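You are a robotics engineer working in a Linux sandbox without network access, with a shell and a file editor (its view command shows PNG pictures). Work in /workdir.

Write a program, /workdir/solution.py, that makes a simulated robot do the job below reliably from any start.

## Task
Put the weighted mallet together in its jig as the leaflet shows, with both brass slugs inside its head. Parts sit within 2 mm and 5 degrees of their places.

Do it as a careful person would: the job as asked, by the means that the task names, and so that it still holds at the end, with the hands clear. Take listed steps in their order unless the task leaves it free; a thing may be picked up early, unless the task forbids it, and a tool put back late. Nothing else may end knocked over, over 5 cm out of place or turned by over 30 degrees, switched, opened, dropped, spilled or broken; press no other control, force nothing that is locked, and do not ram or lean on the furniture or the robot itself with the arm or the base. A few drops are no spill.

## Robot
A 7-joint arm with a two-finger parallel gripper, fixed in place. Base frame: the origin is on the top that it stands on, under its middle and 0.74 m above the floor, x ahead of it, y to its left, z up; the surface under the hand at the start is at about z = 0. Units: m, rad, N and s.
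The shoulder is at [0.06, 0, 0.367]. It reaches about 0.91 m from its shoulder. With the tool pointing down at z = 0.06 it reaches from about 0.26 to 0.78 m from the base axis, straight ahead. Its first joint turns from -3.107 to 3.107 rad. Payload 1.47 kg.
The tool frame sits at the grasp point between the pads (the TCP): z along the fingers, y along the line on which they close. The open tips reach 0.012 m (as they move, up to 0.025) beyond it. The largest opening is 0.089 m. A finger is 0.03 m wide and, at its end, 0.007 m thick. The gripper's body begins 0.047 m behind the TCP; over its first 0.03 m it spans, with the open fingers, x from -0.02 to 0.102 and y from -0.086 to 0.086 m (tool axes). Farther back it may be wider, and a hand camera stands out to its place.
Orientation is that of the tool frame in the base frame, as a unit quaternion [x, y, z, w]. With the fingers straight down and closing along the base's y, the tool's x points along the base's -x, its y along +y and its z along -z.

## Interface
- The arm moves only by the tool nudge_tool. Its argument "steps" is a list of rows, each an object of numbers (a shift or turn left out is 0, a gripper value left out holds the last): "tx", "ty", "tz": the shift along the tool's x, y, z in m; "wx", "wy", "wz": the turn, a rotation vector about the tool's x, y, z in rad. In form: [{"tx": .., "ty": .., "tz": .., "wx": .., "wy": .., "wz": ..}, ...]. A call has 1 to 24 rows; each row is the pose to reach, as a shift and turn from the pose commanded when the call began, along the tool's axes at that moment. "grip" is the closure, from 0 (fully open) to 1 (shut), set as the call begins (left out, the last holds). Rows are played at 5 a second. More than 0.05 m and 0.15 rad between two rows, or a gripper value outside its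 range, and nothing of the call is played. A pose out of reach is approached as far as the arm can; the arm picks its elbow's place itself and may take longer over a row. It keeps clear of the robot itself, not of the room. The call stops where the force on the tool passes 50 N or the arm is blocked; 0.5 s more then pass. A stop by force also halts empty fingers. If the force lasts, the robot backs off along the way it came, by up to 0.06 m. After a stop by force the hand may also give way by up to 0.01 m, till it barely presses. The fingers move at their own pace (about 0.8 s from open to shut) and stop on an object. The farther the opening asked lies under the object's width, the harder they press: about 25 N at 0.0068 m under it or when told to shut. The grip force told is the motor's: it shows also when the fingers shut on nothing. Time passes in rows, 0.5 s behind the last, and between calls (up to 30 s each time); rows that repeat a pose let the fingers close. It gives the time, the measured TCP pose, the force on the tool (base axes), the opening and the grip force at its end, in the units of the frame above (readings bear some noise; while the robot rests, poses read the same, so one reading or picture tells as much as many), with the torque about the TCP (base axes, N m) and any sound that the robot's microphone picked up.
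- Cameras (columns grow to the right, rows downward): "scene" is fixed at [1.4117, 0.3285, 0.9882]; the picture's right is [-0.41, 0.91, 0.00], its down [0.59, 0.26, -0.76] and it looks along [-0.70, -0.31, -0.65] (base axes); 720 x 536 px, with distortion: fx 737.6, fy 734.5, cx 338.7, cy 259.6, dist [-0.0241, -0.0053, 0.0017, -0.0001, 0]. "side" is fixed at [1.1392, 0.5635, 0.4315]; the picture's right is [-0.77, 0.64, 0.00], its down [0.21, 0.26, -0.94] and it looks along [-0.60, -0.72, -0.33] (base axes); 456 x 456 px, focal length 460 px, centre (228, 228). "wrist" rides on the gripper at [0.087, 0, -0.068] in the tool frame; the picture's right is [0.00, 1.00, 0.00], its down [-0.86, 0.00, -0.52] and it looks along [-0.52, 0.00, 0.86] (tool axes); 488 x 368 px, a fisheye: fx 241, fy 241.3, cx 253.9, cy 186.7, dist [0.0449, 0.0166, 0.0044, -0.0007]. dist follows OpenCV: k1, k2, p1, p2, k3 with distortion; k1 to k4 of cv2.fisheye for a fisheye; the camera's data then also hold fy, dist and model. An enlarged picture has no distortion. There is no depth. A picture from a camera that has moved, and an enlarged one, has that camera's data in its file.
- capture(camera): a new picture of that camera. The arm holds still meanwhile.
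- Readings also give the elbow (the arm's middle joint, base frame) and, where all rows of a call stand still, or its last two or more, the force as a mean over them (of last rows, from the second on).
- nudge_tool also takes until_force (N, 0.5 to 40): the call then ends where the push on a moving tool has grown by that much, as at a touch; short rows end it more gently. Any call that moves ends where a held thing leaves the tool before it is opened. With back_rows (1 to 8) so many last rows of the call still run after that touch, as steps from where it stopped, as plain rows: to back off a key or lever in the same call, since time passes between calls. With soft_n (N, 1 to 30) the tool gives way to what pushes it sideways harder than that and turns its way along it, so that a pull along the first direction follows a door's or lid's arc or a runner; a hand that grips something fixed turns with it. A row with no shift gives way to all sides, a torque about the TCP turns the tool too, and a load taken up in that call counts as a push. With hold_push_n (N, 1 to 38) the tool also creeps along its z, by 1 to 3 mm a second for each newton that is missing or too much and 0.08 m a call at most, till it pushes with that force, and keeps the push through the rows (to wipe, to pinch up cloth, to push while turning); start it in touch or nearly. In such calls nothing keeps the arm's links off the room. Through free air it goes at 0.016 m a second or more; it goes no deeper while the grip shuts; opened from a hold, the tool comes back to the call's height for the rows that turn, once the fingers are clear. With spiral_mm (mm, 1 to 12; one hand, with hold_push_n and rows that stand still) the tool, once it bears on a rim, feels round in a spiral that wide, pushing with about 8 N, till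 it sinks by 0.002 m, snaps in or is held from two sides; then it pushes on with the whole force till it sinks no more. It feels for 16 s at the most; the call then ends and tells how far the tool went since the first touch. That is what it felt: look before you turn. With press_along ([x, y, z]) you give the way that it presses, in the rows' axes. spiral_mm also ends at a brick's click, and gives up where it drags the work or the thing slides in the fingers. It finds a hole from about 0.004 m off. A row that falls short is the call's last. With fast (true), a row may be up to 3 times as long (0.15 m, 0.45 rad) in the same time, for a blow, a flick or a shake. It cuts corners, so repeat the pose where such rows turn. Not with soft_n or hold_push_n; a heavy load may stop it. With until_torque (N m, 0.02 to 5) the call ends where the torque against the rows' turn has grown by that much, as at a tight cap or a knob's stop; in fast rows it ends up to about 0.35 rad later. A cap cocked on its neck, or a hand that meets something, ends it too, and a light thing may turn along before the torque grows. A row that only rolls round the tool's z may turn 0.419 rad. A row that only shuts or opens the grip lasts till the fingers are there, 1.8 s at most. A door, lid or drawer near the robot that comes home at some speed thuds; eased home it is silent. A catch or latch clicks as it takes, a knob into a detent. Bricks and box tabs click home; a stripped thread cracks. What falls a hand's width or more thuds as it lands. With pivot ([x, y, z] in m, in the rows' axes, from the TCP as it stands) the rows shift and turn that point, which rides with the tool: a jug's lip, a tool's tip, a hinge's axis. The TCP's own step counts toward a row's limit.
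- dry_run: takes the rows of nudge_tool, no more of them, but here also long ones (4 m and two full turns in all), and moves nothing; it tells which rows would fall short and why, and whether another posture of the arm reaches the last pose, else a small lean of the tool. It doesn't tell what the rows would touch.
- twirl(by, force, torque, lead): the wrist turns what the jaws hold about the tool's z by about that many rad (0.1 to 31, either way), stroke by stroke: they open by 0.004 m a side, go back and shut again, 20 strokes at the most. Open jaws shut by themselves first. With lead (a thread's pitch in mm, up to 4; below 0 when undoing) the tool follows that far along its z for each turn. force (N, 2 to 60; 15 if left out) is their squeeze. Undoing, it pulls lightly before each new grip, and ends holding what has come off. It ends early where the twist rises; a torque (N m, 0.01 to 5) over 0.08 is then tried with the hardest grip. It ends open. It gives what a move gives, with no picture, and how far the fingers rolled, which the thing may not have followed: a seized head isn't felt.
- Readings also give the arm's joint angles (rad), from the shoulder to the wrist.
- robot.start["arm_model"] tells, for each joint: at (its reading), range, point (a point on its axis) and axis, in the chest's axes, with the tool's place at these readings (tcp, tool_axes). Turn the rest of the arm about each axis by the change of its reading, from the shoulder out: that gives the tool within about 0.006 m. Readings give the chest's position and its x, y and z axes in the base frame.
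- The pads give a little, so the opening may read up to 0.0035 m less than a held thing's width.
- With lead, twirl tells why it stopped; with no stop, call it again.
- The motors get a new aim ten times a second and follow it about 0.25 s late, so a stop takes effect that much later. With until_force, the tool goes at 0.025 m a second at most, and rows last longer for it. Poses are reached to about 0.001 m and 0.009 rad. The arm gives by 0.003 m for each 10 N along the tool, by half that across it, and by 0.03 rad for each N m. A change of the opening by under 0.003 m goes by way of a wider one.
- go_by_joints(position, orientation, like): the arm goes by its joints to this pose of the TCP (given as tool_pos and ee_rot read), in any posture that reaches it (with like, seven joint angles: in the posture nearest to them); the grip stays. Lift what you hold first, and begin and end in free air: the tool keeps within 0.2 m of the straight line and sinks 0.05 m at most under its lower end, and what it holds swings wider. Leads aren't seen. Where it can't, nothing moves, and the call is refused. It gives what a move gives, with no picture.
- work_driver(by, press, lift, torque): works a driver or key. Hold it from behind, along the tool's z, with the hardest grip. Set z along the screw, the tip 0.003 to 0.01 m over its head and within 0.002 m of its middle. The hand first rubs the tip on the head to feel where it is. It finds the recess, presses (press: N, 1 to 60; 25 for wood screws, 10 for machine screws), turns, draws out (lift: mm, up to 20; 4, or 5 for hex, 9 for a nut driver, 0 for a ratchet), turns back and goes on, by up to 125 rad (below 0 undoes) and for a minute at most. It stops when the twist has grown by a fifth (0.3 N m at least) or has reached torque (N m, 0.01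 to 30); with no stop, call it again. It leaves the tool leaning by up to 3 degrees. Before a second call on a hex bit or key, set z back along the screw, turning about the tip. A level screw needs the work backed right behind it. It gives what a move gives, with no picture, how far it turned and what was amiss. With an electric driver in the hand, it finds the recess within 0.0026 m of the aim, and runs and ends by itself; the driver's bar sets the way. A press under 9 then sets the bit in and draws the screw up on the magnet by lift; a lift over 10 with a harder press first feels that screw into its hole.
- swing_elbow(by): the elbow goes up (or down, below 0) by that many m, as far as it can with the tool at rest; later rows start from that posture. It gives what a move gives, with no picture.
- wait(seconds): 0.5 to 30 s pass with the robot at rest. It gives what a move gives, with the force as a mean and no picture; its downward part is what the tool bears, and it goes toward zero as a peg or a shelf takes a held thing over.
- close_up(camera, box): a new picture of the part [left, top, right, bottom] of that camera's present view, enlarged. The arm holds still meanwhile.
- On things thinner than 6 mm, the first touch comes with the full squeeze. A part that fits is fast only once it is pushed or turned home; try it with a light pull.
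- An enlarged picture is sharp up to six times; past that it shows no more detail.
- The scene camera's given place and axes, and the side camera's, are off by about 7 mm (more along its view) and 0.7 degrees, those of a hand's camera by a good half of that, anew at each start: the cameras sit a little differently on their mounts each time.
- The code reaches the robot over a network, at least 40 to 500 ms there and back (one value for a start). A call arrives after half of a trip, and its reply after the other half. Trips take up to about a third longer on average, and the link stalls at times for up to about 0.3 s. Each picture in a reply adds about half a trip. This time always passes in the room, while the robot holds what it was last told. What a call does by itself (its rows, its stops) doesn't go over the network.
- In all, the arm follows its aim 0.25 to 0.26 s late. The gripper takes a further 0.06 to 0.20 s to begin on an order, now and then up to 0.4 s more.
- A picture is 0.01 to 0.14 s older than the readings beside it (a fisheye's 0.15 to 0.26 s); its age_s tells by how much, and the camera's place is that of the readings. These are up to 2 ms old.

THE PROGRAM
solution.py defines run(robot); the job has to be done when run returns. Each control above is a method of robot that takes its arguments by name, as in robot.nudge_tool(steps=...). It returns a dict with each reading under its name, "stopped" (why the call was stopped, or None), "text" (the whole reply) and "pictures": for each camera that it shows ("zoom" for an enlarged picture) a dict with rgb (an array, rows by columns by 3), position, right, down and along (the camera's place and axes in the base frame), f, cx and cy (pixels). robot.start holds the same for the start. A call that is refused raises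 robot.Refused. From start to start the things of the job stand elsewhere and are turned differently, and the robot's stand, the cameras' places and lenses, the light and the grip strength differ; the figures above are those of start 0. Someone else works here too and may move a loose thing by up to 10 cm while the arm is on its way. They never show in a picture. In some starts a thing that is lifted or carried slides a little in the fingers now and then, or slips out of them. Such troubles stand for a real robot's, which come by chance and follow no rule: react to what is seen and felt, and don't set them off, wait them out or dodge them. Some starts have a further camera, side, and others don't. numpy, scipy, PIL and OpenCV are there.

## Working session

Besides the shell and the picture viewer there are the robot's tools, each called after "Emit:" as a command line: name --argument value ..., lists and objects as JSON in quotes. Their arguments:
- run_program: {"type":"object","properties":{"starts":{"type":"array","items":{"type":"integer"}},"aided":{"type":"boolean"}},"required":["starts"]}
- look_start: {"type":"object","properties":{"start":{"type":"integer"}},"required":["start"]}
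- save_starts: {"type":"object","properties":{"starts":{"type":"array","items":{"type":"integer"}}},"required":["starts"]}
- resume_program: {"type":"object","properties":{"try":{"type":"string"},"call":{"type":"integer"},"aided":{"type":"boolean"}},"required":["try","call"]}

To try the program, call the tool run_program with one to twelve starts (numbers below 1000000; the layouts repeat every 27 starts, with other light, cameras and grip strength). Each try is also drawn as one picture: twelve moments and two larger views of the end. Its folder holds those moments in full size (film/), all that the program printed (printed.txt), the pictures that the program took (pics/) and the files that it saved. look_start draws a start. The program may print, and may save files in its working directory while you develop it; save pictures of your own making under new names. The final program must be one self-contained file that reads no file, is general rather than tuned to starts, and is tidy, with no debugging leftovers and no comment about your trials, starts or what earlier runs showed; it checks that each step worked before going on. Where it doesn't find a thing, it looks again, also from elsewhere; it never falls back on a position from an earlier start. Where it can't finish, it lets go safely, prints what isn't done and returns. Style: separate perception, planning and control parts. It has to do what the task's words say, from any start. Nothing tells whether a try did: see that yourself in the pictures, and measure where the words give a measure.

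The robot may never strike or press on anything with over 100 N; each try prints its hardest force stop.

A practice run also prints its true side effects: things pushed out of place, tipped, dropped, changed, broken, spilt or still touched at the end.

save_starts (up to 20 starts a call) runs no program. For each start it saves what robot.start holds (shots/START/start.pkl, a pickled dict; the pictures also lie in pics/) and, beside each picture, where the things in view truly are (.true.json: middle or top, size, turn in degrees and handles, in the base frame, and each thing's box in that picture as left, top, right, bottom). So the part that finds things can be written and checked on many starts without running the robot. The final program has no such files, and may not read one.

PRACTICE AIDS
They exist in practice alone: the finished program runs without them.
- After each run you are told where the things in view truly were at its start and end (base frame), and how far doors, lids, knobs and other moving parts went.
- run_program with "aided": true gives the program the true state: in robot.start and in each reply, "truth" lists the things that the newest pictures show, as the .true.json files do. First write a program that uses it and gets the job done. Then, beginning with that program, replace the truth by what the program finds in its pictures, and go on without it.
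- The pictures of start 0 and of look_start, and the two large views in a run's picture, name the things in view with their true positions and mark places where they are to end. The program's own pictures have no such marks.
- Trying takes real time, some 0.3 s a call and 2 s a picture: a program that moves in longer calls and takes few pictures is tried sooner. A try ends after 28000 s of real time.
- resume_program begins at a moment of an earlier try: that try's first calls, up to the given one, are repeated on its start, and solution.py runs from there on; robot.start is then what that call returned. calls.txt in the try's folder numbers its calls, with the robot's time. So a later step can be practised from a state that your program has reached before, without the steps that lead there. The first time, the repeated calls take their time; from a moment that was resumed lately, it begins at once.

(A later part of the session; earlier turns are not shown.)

View /workdir/v/a.png

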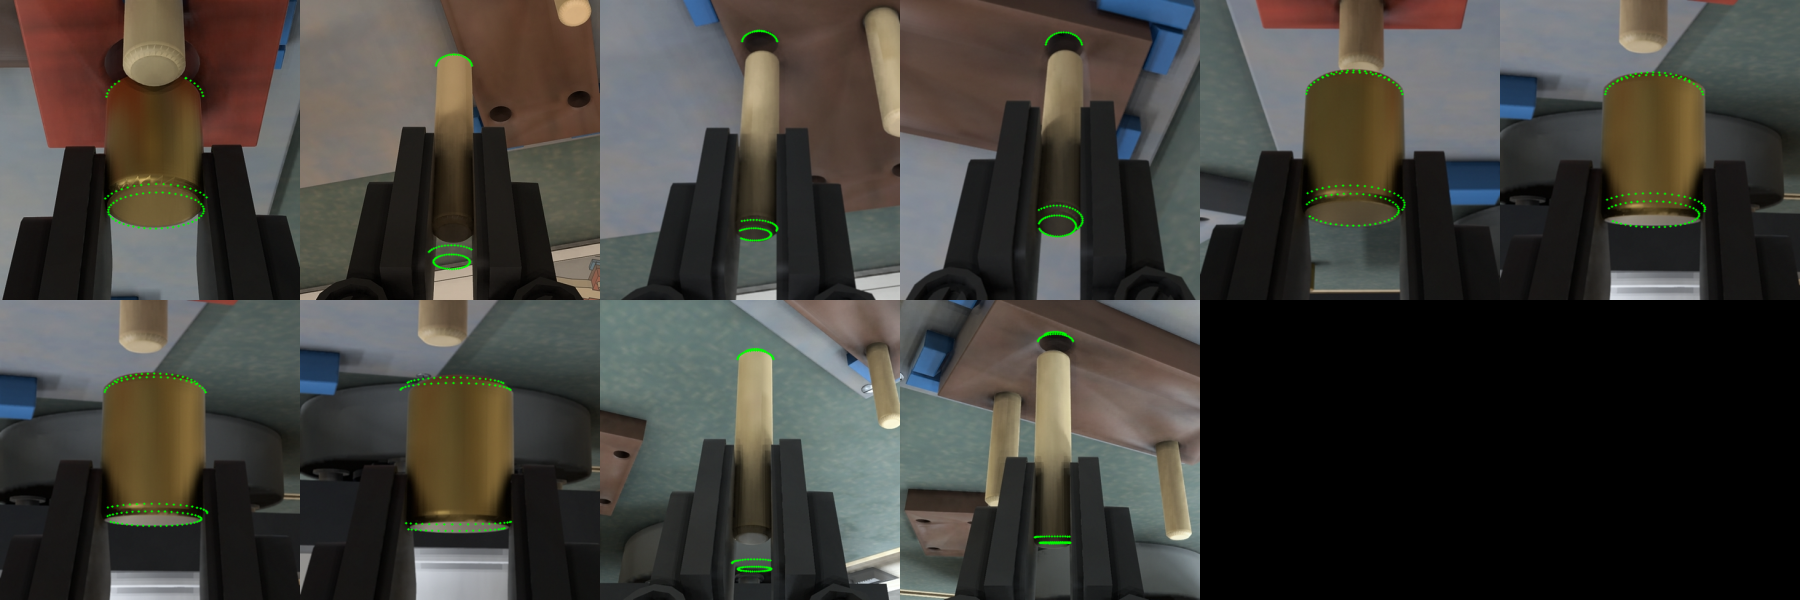

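```bash
cd /workdir && wc -l src/*.py && cat src/a_geometry.py src/b_models.py
```

```text
   163 src/a_geometry.py
   243 src/b_models.py
   270 src/c_vision.py
   423 src/d_finding.py
   248 src/e_eyes.py
   167 src/f_kinematics.py
   313 src/g_planning.py
   289 src/h_control.py
   263 src/i_job.py
  2379 total
"""Puts the weighted mallet together in its jig, in the order of the leaflet:
lower cheek, four dowels, two cores, two brass slugs, handle, upper cheek.

The file has five parts: geometry and the models of the things, perception,
planning, control, and the job that joins them. Poses are 4 x 4 matrices in the
base frame; units are m, rad and N.
"""
import copy
import functools
import itertools
from contextlib import suppress
from dataclasses import dataclass, field, replace

import cv2
import numpy as np
from scipy import ndimage
from scipy.optimize import least_squares
from scipy.sparse.csgraph import dijkstra
from scipy.spatial.transform import Rotation

# =============================================================================
# Geometry
# =============================================================================

X, Y, Z = np.eye(3)
DEG = np.pi / 180


class Trouble(Exception):
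    """A step did not work out."""


def unit(v):
    v = np.asarray(v, float)
    return v / np.maximum(np.linalg.norm(v, axis=-1, keepdims=True), 1e-12)


def turn(vector):
    """The rotation matrix of a rotation vector."""
    return Rotation.from_rotvec(vector).as_matrix()


def turn_of(matrix):
    """The rotation vector of a rotation matrix."""
    return Rotation.from_matrix(matrix).as_rotvec()


def swing_between(a, b):
    """The least rotation that takes one direction to another."""
    axis = np.cross(a, b)
    return turn(unit(axis) * np.arctan2(np.linalg.norm(axis), a @ b))


def pose_of(position=(0, 0, 0), rotation=np.eye(3)):
    pose = np.eye(4)
    pose[:3, :3], pose[:3, 3] = rotation, position
    return pose


def flat_pose(x, y, z, yaw=0.0):
    return pose_of((x, y, z), turn(Z * yaw))


def inverse(pose):
    return pose_of(-pose[:3, :3].T @ pose[:3, 3], pose[:3, :3].T)


def moved(pose, points):
    return np.asarray(points) @ pose[:3, :3].T + pose[:3, 3]


def shifted(pose, by):
    return pose_of(pose[:3, 3] + by, pose[:3, :3])


def nudged(pose, twist):
    """The pose shifted and turned about its own origin, along the outer axes."""
    return pose_of(pose[:3, 3] + twist[:3], turn(twist[3:]) @ pose[:3, :3])


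def scattered(poses, twists, axes=np.eye(3)):
    """Each of many poses nudged by its own twist, along the given axes."""
    result = poses.copy()
    result[:, :3, 3] += twists[:, :3] @ axes.T
    result[:, :3, :3] = turn(twists[:, 3:] @ axes.T) @ poses[:, :3, :3]
    return result


def twist_to(start, end):
    """The twist that nudges start to end."""
    return np.r_[end[:3, 3] - start[:3, 3], turn_of(end[:3, :3] @ start[:3, :3].T)]


def gap(a, b):
    """Distance and angle between two poses."""
    twist = twist_to(a, b)
    return np.linalg.norm(twist[:3]), np.linalg.norm(twist[3:])


def yaw_of(pose):
    return np.arctan2(pose[1, 0], pose[0, 0])


def upmost_axis(pose):
    """That one of a pose's own axes, or their opposites, which points most nearly up."""
    nearest = np.abs(pose[2, :3]).argmax()
    return np.eye(3)[nearest] * np.sign(pose[2, nearest])


def grid(*ranges):
    """All combinations of the given values, one to a row."""
    return np.array(list(itertools.product(*ranges)), float)


@dataclass
class Box:
    """A box; with a rounding, the space within that distance of it."""
    pose: np.ndarray
    half: np.ndarray
    rounding: float = 0.0

    @staticmethod
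    def between(low, high, rounding=0.0):
        low, high = np.array(low, float), np.array(high, float)
        return Box(pose_of((low + high) / 2), np.abs(high - low) / 2, rounding)

    def at(self, pose):
        return Box(pose @ self.pose, self.half, self.rounding)

    def grown(self, by):
        return Box(self.pose, self.half, self.rounding + by)

    def widened(self, by):
        """Grown on its level only."""
        return Box(self.pose, self.half + by * (1 - np.abs(self.pose[2, :3])), self.rounding)

    def corners(self):
        return moved(self.pose, grid(*[(-1, 1)] * 3) * (self.half + self.rounding))

    def distance(self, points):
        """Signed distance of the points from the box."""
        over = np.abs((points - self.pose[:3, 3]) @ self.pose[:3, :3]) - self.half
        outside = np.maximum(over, 0)
        return (np.sqrt(np.einsum('...i,...i', outside, outside)) - self.rounding
                + np.minimum(np.maximum(np.maximum(over[..., 0], over[..., 1]), over[..., 2]), 0))


def hidden(eye, points, boxes):
    """Which points lie behind one of the boxes, seen from the eye."""
    result = np.zeros(len(points), bool)
    if not len(boxes):
        return result
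    poses, halves = np.array([box.pose for box in boxes]), np.array([box.half + box.rounding for box in boxes])
    distances = np.linalg.norm(points - eye, axis=1)
    rays, middles = (points - eye) / distances[:, None], poses[:, :3, 3] - eye
    aside = np.sum(middles ** 2, axis=1) - np.maximum(rays @ middles.T, 0) ** 2
    ray, box = np.nonzero(aside < np.sum(halves ** 2, axis=1))
    middle = np.einsum('bi,bij->bj', middles, poses[:, :3, :3])[box]
    way = np.einsum('ni,nij->nj', rays[ray], poses[box, :3, :3]) + 1e-12
    a, b = (middle - halves[box]) / way, (middle + halves[box]) / way
    enter, leave = np.minimum(a, b).max(1), np.maximum(a, b).min(1)
    result[ray[(enter < leave) & (enter > 0) & (enter < distances[ray] - 0.002)]] = True
    return result
# =============================================================================
# Models of the things
# =============================================================================

HALF_TURNS = [np.eye(3)] + [turn(axis * np.pi) for axis in (X, Y, Z)]
ROD_TURNS = [flip @ turn(Z * angle) for flip in HALF_TURNS[:2] for angle in np.arange(24) * 15 * DEG]
COUNTERSINK = 0.001


def circle(radius, level, count=24):
    angles = np.arange(count) * 2 * np.pi / count
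    return np.column_stack([radius * np.cos(angles), radius * np.sin(angles), np.full(count, level)])


def block(low, high):
    return Box.between(low, high).corners()


def rod(radius, length, bevel):
    return np.vstack([circle(r, side * z) for side in (-1, 1)
                      for r, z in ((radius, length / 2 - bevel), (radius - bevel, length / 2))])


def bar(stations, height=0.024, bevel=0.0013):
    """A piece with bevelled edges whose half widths are given at stations along x."""
    ends = {stations[0][0]: bevel, stations[-1][0]: -bevel}
    return [point for x, half in stations for a in (-1, 1) for b in (-1, 1)
            for point in ((x, a * half, b * (height / 2 - bevel)),
                          (x + ends.get(x, 0), a * (half - bevel), b * height / 2))]


def post(x, y, radius, low, high):
    """A box that is rounded into an upright rod."""
    return Box.between((x, y, low + radius / 2), (x, y, high - radius / 2), radius)


class Shape:
    """A thing made of convex pieces, with round holes through it along its z.

    turns are the rotations that leave it looking the same; lies are the ways, other than
    upright, in which it can come to rest; waist is its size where it is gripped; haze is
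    how unsharp its outline looks.
    """

    def __init__(self, name, colour, pieces, holes=(), boxes=None, turns=(np.eye(3),), lies=(), waist=None,
                 haze=0.0001):
        self.name, self.colour, self.haze = name, colour, haze
        self.turns = [pose_of(rotation=rotation) for rotation in turns]
        self.rests = [np.eye(3)] + [turn(axis * np.pi / 2) for axis in lies]
        self.is_round = len(turns) > 4
        groups = [np.asarray(piece, float) for piece in pieces]
        low, high = np.vstack(groups).min(0), np.vstack(groups).max(0)
        self.size = high - low
        self.waist = self.size if waist is None else np.array(waist)
        self.boxes = boxes or [Box.between(group.min(0), group.max(0)) for group in groups]
        inside = np.vstack([moved(box.pose, grid(*[np.linspace(-0.6, 0.6, 5)] * 2, (0.3, 0.8)) * (box.half + box.rounding))
                            for box in self.boxes])
        sides = []
        for x, y, radius in holes:
            inside = inside[np.hypot(inside[:, 0] - x, inside[:, 1] - y) > radius + 0.004]
            for side, level in ((1, high[2] - COUNTERSINK), (-1, low[2] + COUNTERSINK)):
                groups.append(circle(radius, level)[::side] + (x, y, 0))
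                sides.append(side)
        self.corners, self.inside = np.vstack(groups), inside
        indices = np.split(np.arange(len(self.corners)), np.cumsum([len(group) for group in groups])[:-1])
        self.pieces = indices[:len(pieces)]
        self.rims = list(zip(indices[len(pieces):], sides))

    def boxes_at(self, pose):
        return [box.at(pose) for box in self.boxes]

    def extent(self, axis):
        """The size where it is gripped, along one of its own axes."""
        return abs(self.waist @ axis)

    def rest_of(self, pose):
        """The way of resting that is nearest to this pose."""
        return max(self.rests, key=lambda rest: abs(rest[2] @ pose[2, :3]))

    def lowest(self, pose):
        return moved(pose, self.corners)[:, 2].min()

    def nearest_turn(self, pose, wanted):
        """The pose among those that look like this one which is turned least from the wanted one."""
        if self.is_round:
            axis = pose[:3, 2] * (1 if pose[:3, 2] @ wanted[:3, 2] >= 0 else -1)
            return pose_of(pose[:3, 3], swing_between(wanted[:3, 2], axis) @ wanted[:3, :3])
        return min((pose @ same for same in self.turns), key=lambda option: gap(option, wanted)[1])


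# The jig's frame lies on the bench under the middle of the head, with x along the handle.
JIG_TOP = 0.012
HOLE_X, HOLE_Y = 0.0185, 0.0385
NECK_TO_MIDDLE = 0.1016
RACK_SLOTS = [pose_of((x, 0, 0.022)) for x in (-0.063, -0.021, 0.021, 0.063)]


def _stops():
    profile = [(0, 0.0117), (0.0097, 0.0117), (0.0097, 0.0201), (0.002, 0.0201), (0, 0.0175)]
    for a, b in grid((-1, 1), (-1, 1)):
        yield [(a * (0.0287 + u), b * y, z) for u, z in profile for y in (0.0452, 0.0729)]
        yield [(a * x, b * (0.0632 + u), z) for u, z in profile for x in (0.0127, 0.0287)]


STOPS = Shape('jig', 'blue', [*_stops(), block((0.2253, -0.029, JIG_TOP), (0.2493, 0.029, 0.029))])
JIG_PLATE = Shape('jig plate', 'grey', [block((-0.0545, -0.0845, 0), (0.2645, 0.0845, JIG_TOP))])
RACK = Shape('rack', 'grey', [block((-0.085, -0.022, -0.011), (0.085, 0.022, 0.011))], turns=HALF_TURNS[::3])
CHEEK = Shape('cheek', 'walnut', [block((-0.028, -0.0625, -0.008), (0.028, 0.0625, 0.008))],
              [(a * HOLE_X, b * HOLE_Y, 0.0053) for a in (-1, 1) for b in (-1, 1)], turns=HALF_TURNS, lies=[Y])
CORE = Shape('core', 'red', [block((-0.028, -0.024, -0.012), (0.028, 0.024, 0.012))],
             [(-HOLE_X, 0, 0.0053), (HOLE_X, 0, 0.0053), (0, 0, 0.0094)], turns=HALF_TURNS, lies=[X, Y])
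DOWEL = Shape('dowel', 'maple', [rod(0.005, 0.056, 0.0013)], boxes=[post(0, 0, 0.005, -0.027, 0.027)],
              turns=ROD_TURNS, lies=[Y])
SLUG = Shape('slug', 'brass', [rod(0.009, 0.023, 0.001)], boxes=[post(0, 0, 0.009, -0.009, 0.009)],
             turns=ROD_TURNS, lies=[Y], haze=0.00025)
HANDLE = Shape('handle', 'maple',
               [bar([(-0.1435, 0.0163), (-0.1404, 0.0188), (-0.132, 0.0188)]),
                bar([(-0.136, 0.0137), (-0.0673, 0.0137)]),
                bar([(-0.0713, 0.0187), (-0.0617, 0.0187), (-0.0267, 0.0133)]),
                bar([(-0.0287, 0.0133), (0.0475, 0.0138)]),
                bar([(0.0455, 0.0138), (0.1235, 0.0173), (0.1384, 0.0158), (0.1435, 0.0109)])],
               turns=HALF_TURNS[:2], lies=[X], waist=(0.287, 0.0274, 0.024))
PART_COUNTS = {CHEEK: 2, DOWEL: 4, CORE: 2, SLUG: 2, HANDLE: 1}

# The leaflet is a board that leans back on a foot, facing its frame's -y.
BOARD_POSE = pose_of((0, -0.0945, 0.001), turn(X * 60 * DEG))
BOARD = Box.between((-0.21, 0, -0.002), (0.21, 0.304, 0.002)).at(BOARD_POSE)
LEAFLET = Shape('leaflet', 'grey', [BOARD.corners()],
                boxes=[BOARD, Box.between((-0.21, -0.0965, 0), (0.21, 0.0965, 0.004)),
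                       Box.between((-0.17, 0, 0), (0.17, 0.09, 0.16))])
LEAFLET_TOP = BOARD.corners()[:, 2].max()
WALL = Box.between((-2, 0, -0.1), (2, 0.3, 2))

# The robot's own stand: plate, pedestal, pole and the column of the arm.
SHOULDER = np.array([0.06, 0, 0.367])
FARTHEST = 0.93     # nothing beyond this distance from the shoulder belongs to the job
STAND = [Box.between((-0.135, -0.135, 0.065), (0.135, 0.21, 0.1)),
         Box.between((-0.075, -0.075, 0), (0.075, 0.075, 0.02), 0.035),
         post(-0.1, 0.17, 0.045, 0.1, 0.13), post(-0.1, 0.17, 0.03, 0.1, 1.5),
         post(0.06, 0, 0.063, 0.1, 0.42)]

# The hand, in the tool's frame.
CAMERA_MOUNT = pose_of((0.0866, 0, -0.0673), np.column_stack([Y, unit((-0.8557, 0, -0.5175)),
                                                              unit((-0.5175, 0, 0.8557))]))
FULL_OPENING = 0.089
PAD_HALF_WIDTH, PAD_LENGTH, PAD_THICKNESS = 0.015, 0.037, 0.007


def tip_reach(opening):
    """How far the finger tips reach beyond the TCP; they swing on links 55 mm long."""
    return np.sqrt(0.055 ** 2 - (opening / 2 - 0.009) ** 2) - 0.03


def hand_blinds(opening):
    """Boxes round what the hand hides from its own camera."""
    half, tip = opening / 2, tip_reach(opening)
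    boxes = [Box.between((-0.025, -0.09, -0.15), (0.021, 0.09, -0.046))]
    for side in (-1, 1):
        boxes += [Box.between((-0.016, side * (half - 0.0006), -0.05), (0.016, side * (half + 0.008), tip + 0.001)),
                  Box.between((-0.01, side * half, -0.05), (0.01, side * (half + 0.015), tip - 0.008)),
                  Box.between((-0.015, side * half * 0.6, -0.05), (0.015, side * (half + 0.035), tip - 0.04))]
    return boxes


@dataclass(eq=False)
class Thing:
    shape: Shape
    pose: np.ndarray
    doubt: float = 0.0      # how far off the pose may be

    @property
    def position(self):
        return self.pose[:3, 3]

    def boxes(self):
        return self.shape.boxes_at(self.pose)


@dataclass
class Berth:
    """A place of a part, and how far the part has to rise straight up to be free of it."""
    pose: np.ndarray
    rise: float = 0.008


class World:
    """Where everything is, as far as is known."""

    def __init__(self):
        self.jig = self.leaflet = self.wall = None
        self.backdrop_doubt = 0.05
        self.cruise_level = LEAFLET_TOP + 0.02      # the hand and what it carries travel above this
        self.rack = None
        self.loose = []
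        self.built = []
        self.gone = []          # parts that are no longer where they were seen
        self.fallen = None      # a part that has left the hand and may lie anyhow, as it was last known

    def fixtures(self):
        return STOPS.boxes_at(self.jig) + JIG_PLATE.boxes_at(self.jig) if self.jig is not None else []

    def backdrop(self):
        boxes = LEAFLET.boxes_at(self.leaflet) if self.leaflet is not None else []
        return boxes + ([WALL.at(self.wall)] if self.wall is not None else [])

    def things(self, but=()):
        return [thing for thing in self.loose + self.built + [self.rack] if thing and thing not in but]

    def blinds(self, but=()):
        """What may hide something from a camera."""
        return self.backdrop() + self.fixtures() + [box for thing in self.things(but) for box in thing.boxes()]

    def loose_of(self, shape):
        return [thing for thing in self.loose if thing.shape is shape]

    def missing(self, shape):
        return PART_COUNTS[shape] - sum(thing.shape is shape for thing in self.loose + self.built)

    def floor_under(self, point):
        """The level of the bench, or of the jig's plate, at this point."""
        on_jig = self.jig is not None and JIG_PLATE.boxes_at(self.jig)[0].distance(np.r_[point[:2], 0.005]) < 0
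        return JIG_TOP if on_jig else 0.0

    def is_racked(self, thing):
        return (thing.shape is DOWEL and self.rack is not None and abs(thing.pose[2, 2]) > 0.9
                and self.rack.boxes()[0].distance(thing.position) < 0.018)

    def companions(self, thing):
        """The thing and those that move with it."""
        racked = [other for other in self.loose if self.is_racked(other)]
        return racked + [self.rack] if self.rack and thing in racked + [self.rack] else [thing]

    def forget(self, thing):
        """Strikes out a thing that is not where it was thought to be."""
        gone = self.companions(thing)
        self.gone += [other for other in self.loose if other in gone]
        self.loose = [other for other in self.loose if other not in gone]
        self.rack = None if self.rack in gone else self.rack

    def is_workplace(self, point):
        """Whether a part of the job may lie at this point."""
        return (np.linalg.norm(point[:2] - SHOULDER[:2]) < FARTHEST and np.linalg.norm(point - self.jig[:3, 3]) < 0.9
                and (self.wall is None or moved(inverse(self.wall), point)[1] < 0))
```

```bash
cd /workdir && cat src/c_vision.py
```

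```text
# =============================================================================
# Perception: pictures, and fitting the outline of a model to them
# =============================================================================

# Colours as log(R/G) and log(B/G), taken relative to the green of the bench.
COLOURS = {'bench': (0.0, 0.0), 'grey': (0.10, 0.06), 'maple': (0.21, -0.18), 'brass': (0.25, -0.52),
           'walnut': (0.35, -0.11), 'red': (0.68, -0.16), 'blue': (-0.33, 0.36)}


def chroma(rgb):
    log = np.log(np.asarray(rgb, np.float32) + 4)
    return np.stack([log[..., 0] - log[..., 1], log[..., 2] - log[..., 1]], -1)


def tint_distance(tint, colour):
    """How far the tints are from a colour; one that is only deeper than the colour counts as near."""
    own = np.array(COLOURS[colour], np.float32)
    if colour in ('red', 'blue', 'brass'):
        tint = tint / np.maximum(tint @ own / (own @ own), 1)[..., None]
    return np.hypot(tint[..., 0] - own[0], tint[..., 1] - own[1])


def likeness(tint, colour):
    """From 0 to 1: how much nearer these tints are to one colour than to the others."""
    own = tint_distance(tint, colour)
    other = np.minimum.reduce([tint_distance(tint, name) for name in COLOURS if name != colour])
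    return np.clip(0.5 + (other - own) / (other + own + 1e-6), 0, 1)


class View:
    """A picture with its camera."""

    def __init__(self, picture, correction=np.eye(4), blinds=(), doubt=0.025):
        self.doubt = doubt      # how far off a place on the bench may be seen
        self.rgb = np.asarray(picture['rgb'], np.float32)
        self.height, self.width = self.rgb.shape[:2]
        axes = np.column_stack([picture['right'], picture['down'], picture['along']])
        self.given_pose = pose_of(picture['position'], Rotation.from_matrix(axes).as_matrix())
        self.pose = correction @ self.given_pose
        self.focal = np.array([picture['f'], picture.get('fy', picture['f'])], float)
        self.centre = np.array([picture['cx'], picture['cy']], float)
        self.model, self.dist = picture.get('model'), np.array(picture.get('dist', ()), float)
        self.blinds = list(blinds)
        self.smooth = cv2.GaussianBlur(self.rgb, (0, 0), 0.7)
        self.camera, self.is_enlarged, self.tint = None, False, None
        self._masks = {}

    @property
    def eye(self):
        return self.pose[:3, 3]

    def bench_tint(self):
        """The tint of the bench: the commonest one near that of the greenest pixels."""
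        tint = chroma(self.smooth[::3, ::3]).reshape(-1, 2)
        tint = tint[(self.smooth[::3, ::3, 1].ravel() > 45) & (np.abs(tint).max(1) < 0.3)]
        green = -(2 * tint[:, 0] + tint[:, 1])
        middle = np.median(tint[green >= np.percentile(green, 85)], 0)
        for _ in range(6):
            middle = np.median(tint[np.linalg.norm(tint - middle, axis=1) < 0.06], 0)
        return middle

    def balance(self, bench_tint):
        self.tint = chroma(self.smooth) - bench_tint

    def mask(self, colour):
        """For each pixel, from 0 to 1, how much it looks like the colour."""
        if colour not in self._masks:
            light = self.smooth.mean(2)
            if colour == 'paper':
                bench = np.median(light[self.mask('bench') > 0.7])
                mask = (tint_distance(self.tint, 'grey') < 0.11) * np.clip(2.5 * (light / bench - 1.15), 0, 1)
            elif colour == 'yellowish':
                mask = np.minimum(self.mask('brass') + self.mask('maple'), 1)
            else:
                mask = likeness(self.tint, colour) * (light > 14)
            self._masks[colour] = mask.astype(np.float32)
        return self._masks[colour]

    def pixels(self, local):
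        """Pixels of points that are given in the camera's frame."""
        if self.model == 'fisheye':
            radius = np.maximum(np.hypot(local[:, 0], local[:, 1]), 1e-9)
            angle = np.arctan2(radius, local[:, 2])
            bent = angle * np.polyval(np.r_[self.dist[::-1], 1], np.minimum(angle, 1.5) ** 2)
            plane = local[:, :2] * (bent / radius)[:, None]
        else:
            plane = local[:, :2] / np.maximum(local[:, 2:], 1e-4)
            if len(self.dist):
                k1, k2, p1, p2, k3 = self.dist
                x, y = plane.T
                r2 = np.minimum(x * x + y * y, 1.5)
                radial = 1 + r2 * (k1 + r2 * (k2 + r2 * k3))
                plane = np.column_stack([x * radial + 2 * p1 * x * y + p2 * (r2 + 2 * x * x),
                                         y * radial + p1 * (r2 + 2 * y * y) + 2 * p2 * x * y])
        return plane * self.focal + self.centre

    def project(self, points):
        return self.pixels(moved(inverse(self.pose), np.atleast_2d(points)))

    def rays(self, pixels):
        plane = ((np.atleast_2d(pixels) - self.centre) / self.focal).reshape(-1, 1, 2).astype(float)
        if self.model == 'fisheye':
            plane = cv2.fisheye.undistortPoints(plane, np.eye(3), self.dist)
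        elif len(self.dist):
            plane = cv2.undistortPoints(plane, np.eye(3), self.dist)
        return unit(np.c_[plane.reshape(-1, 2), np.ones(len(plane))]) @ self.pose[:3, :3].T

    def on_level(self, pixels, height):
        """Where the pixels' rays meet a level plane."""
        rays = self.rays(pixels)
        return self.eye + rays * ((height - self.eye[2]) / np.minimum(rays[:, 2], -1e-3))[:, None]

    def shows(self, points, blinds=(), border=2, bare=False):
        """Which points are in the picture and, unless bare, behind neither the robot nor the blinds."""
        points = np.atleast_2d(points)
        u, v = self.project(points).T
        seen = (u > border) & (v > border) & (u < self.width - 1 - border) & (v < self.height - 1 - border)
        seen &= unit(points - self.eye) @ self.pose[:3, 2] > 0.45
        if seen.any() and not bare:
            seen[seen] = ~hidden(self.eye, points[seen], self.blinds + list(blinds))
        return seen

    @staticmethod
    def sample(image, pixels):
        """The image's values at a two-dimensional array of pixels."""
        pixels = pixels.astype(np.float32)
        return cv2.remap(image, pixels[..., 0], pixels[..., 1], cv2.INTER_LINEAR, borderMode=cv2.BORDER_REPLICATE)

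    def looks(self, points, colour):
        """From 0 to 1, how much the picture has the colour at each point."""
        u, v = np.round(self.project(points)).astype(int).T
        return self.mask(colour)[np.clip(v, 0, self.height - 1), np.clip(u, 0, self.width - 1)]

    def silhouette(self, pieces):
        """The pixels that convex pieces cover, each given by its corners."""
        image = np.zeros((self.height, self.width), np.uint8)
        for corners in pieces:
            hull = cv2.convexHull(np.clip(self.project(corners), -3000, 3000).astype(np.float32))
            cv2.fillConvexPoly(image, np.round(hull * 8).astype(np.int32), 1, shift=3)
        return image > 0


@dataclass
class Outline:
    """Points on the edges of a model that a view should show."""
    points: np.ndarray      # in the model's frame
    pixels: np.ndarray
    normals: np.ndarray     # in the picture, pointing off the material
    is_rim: np.ndarray
    links: np.ndarray       # the two corners that each point lies between, and how far along


def _walk(ring, pixels, spacing):
    """Even steps round a closed ring of corners: rows of (corner, next corner, share of the way)."""
    following = np.roll(ring, -1)
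    lengths = np.minimum(np.linalg.norm(pixels[following] - pixels[ring], axis=1), 2000)
    ends = np.cumsum(lengths)
    count = max(int(ends[-1] / spacing), 12)
    along = (np.arange(count) + 0.5) * ends[-1] / count
    edge = np.minimum(np.searchsorted(ends, along), len(ring) - 1)
    return np.column_stack([ring[edge], following[edge], 1 - (ends[edge] - along) / np.maximum(lengths[edge], 1e-9)])


def _depth_inside(polygon, points):
    """How deep points lie in a convex polygon that runs counterclockwise."""
    edges = unit(np.roll(polygon, -1, 0) - polygon)
    offset = points[:, None] - polygon
    return (edges[:, 0] * offset[..., 1] - edges[:, 1] * offset[..., 0]).min(1)


def outline_of(shape, pose, view, blinds=(), spacing=6.0):
    to_camera = inverse(view.pose) @ pose
    corners = moved(to_camera, shape.corners)
    flat = corners[:, :2] / np.maximum(corners[:, 2:], 0.004) * view.focal[0]
    rings = [piece[cv2.convexHull(flat[piece].astype(np.float32), returnPoints=False).ravel()]
             for piece in shape.pieces]
    eye = inverse(to_camera)[:3, 3]
    rims = [rim for rim, side in shape.rims if unit(eye - shape.corners[rim].mean(0))[2] * side > 0.25]
    walks = [_walk(ring, flat, spacing) for ring in rings] + [_walk(rim, flat, spacing * 0.6) for rim in rims]
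    owner = np.concatenate([np.full(len(walk), k) for k, walk in enumerate(walks)])
    links = np.vstack(walks)
    first, second = links[:, 0].astype(int), links[:, 1].astype(int)
    depth = np.maximum(corners[:, 2], 0.004)
    links[:, 2] = links[:, 2] * depth[first] / (links[:, 2] * depth[first] + (1 - links[:, 2]) * depth[second])
    way = shape.corners[second] - shape.corners[first]
    points = shape.corners[first] + way * links[:, 2:]
    local = moved(to_camera, points)
    pixels = view.pixels(local)
    tangents = unit(view.pixels(moved(to_camera, points + 1e-4 * unit(way))) - pixels)
    normals = np.column_stack([tangents[:, 1], -tangents[:, 0]])
    is_rim = owner >= len(rings)
    keep = view.shows(moved(pose, points), blinds, border=4)
    beside = local[:, :2] / np.maximum(local[:, 2:], 0.004) * view.focal[0] + 1.5 * normals
    for k, ring in enumerate(rings):
        if len(rings) > 1 and len(ring) > 2:
            keep &= (owner == k) | is_rim | (_depth_inside(flat[ring], beside) < -1)
    return Outline(points[keep], pixels[keep], normals[keep], is_rim[keep], links[keep])


def find_edges(view, outline, colour, reach):
    """How far along its normal each outline point's edge lies, and whether there is one."""
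    side = 3
    offsets = np.arange(-reach - side - 1, reach + side + 1.5)
    pixels = outline.pixels[:, None] + offsets[:, None] * outline.normals[:, None]
    rgb = view.sample(view.smooth, pixels)
    tint = view.sample(view.tint, pixels)
    own, away = np.sqrt(likeness(tint, colour)), tint_distance(tint, colour)
    slope = np.linalg.norm(np.gradient(rgb, axis=1), axis=2)
    light = rgb.sum(2) + 20
    inner, outer, middle = slice(0, -2 * side), slice(2 * side, None), slice(side, -side)
    darker = 2.5 * (1 - light[:, outer] / light[:, inner])
    unlike = 1.6 * (away[:, outer] - away[:, inner]) / (away[:, outer] + away[:, inner] + 0.08)
    change = own[:, inner] * np.clip(np.where(outline.is_rim[:, None], darker, unlike), 0, 1)
    slope, offsets = slope[:, middle], offsets[middle]
    score = change * np.sqrt(slope) * np.exp(-0.5 * (offsets / (reach + 1)) ** 2)
    rows = np.arange(len(score))
    best = np.clip(score.argmax(1), 1, len(offsets) - 2)
    found = change[rows, best] > 0.3
    best = np.clip(best - 1 + slope[rows[:, None], best[:, None] + [-1, 0, 1]].argmax(1), 1, len(offsets) - 2)
    before, at, after = slope[rows[:, None], best[:, None] + [-1, 0, 1]].T
    fine = np.clip(0.5 * (before - after) / np.minimum(before - 2 * at + after, -1e-6), -0.5, 0.5)
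    return offsets[best] + fine, found


@dataclass
class Fit:
    pose: np.ndarray
    support: float = 0.0        # the share of the outline at which the picture has a matching edge
    count: int = 0              # the number of outline points that were in view
    information: np.ndarray = field(default_factory=lambda: np.zeros((6, 6)))


def fit_outline(shape, guess, views, spread, axes=np.eye(3), blinds=(), reach=0.006):
    """The pose at which the shape's outline lies on the edges in the views.

    spread tells how far the pose may be from the guess, as shifts along and turns about the
    given axes; reach is how far from the guessed outline the first search for edges goes.
    """
    both = np.kron(np.eye(2), axes)
    prior = both @ np.diag(1 / np.square(spread)) @ both.T
    fit = Fit(guess)
    for share in (1, 1, 0.6, 0.4, 0.25, 0.12, 0, 0):
        rows, misses, noises, count = [], [], [], 0
        for view in views:
            outline = outline_of(shape, fit.pose, view, blinds)
            count += len(outline.points)
            if not len(outline.points):
                continue
            per_metre = view.focal[0] / np.linalg.norm(fit.pose[:3, 3] - view.eye)
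            haze = max(shape.haze * per_metre, 0.6)
            window = int(np.clip(share * reach * per_metre, 1 + 2 * haze, 70))
            offsets, found = find_edges(view, outline, shape.colour, window)
            points = moved(fit.pose, outline.points[found])
            pull = np.column_stack([((view.project(points + 1e-5 * axis) - outline.pixels[found])
                                     * outline.normals[found]).sum(1) / 1e-5 for axis in np.eye(3)])
            rows.append(np.c_[pull, np.cross(points - fit.pose[:3, 3], pull)])
            misses.append(offsets[found])
            noises.append(np.tile([haze, max(0.3 * window, 1.3 * haze), haze * np.sqrt(max(found.sum() / 25, 1))],
                                  (found.sum(), 1)))
        if sum(map(len, misses)) < 6:
            return Fit(guess, 0.0, count)
        rows, misses, (hazes, scales, sizes) = np.vstack(rows), np.concatenate(misses), np.vstack(noises).T
        step, weights = np.zeros(6), 1 / (1 + (misses / scales / 3) ** 2)
        for _ in range(5):
            weighted = rows.T * weights / sizes ** 2
            step = np.linalg.solve(weighted @ rows + prior, weighted @ misses - prior @ twist_to(guess, fit.pose))
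            weights = 1 / (1 + ((misses - rows @ step) / scales) ** 2) ** 1.5
        support = np.sum(np.abs(misses - rows @ step) < 2.5 * hazes) / count
        fit = Fit(nudged(fit.pose, step), support, count, weighted @ rows)
    return fit
```

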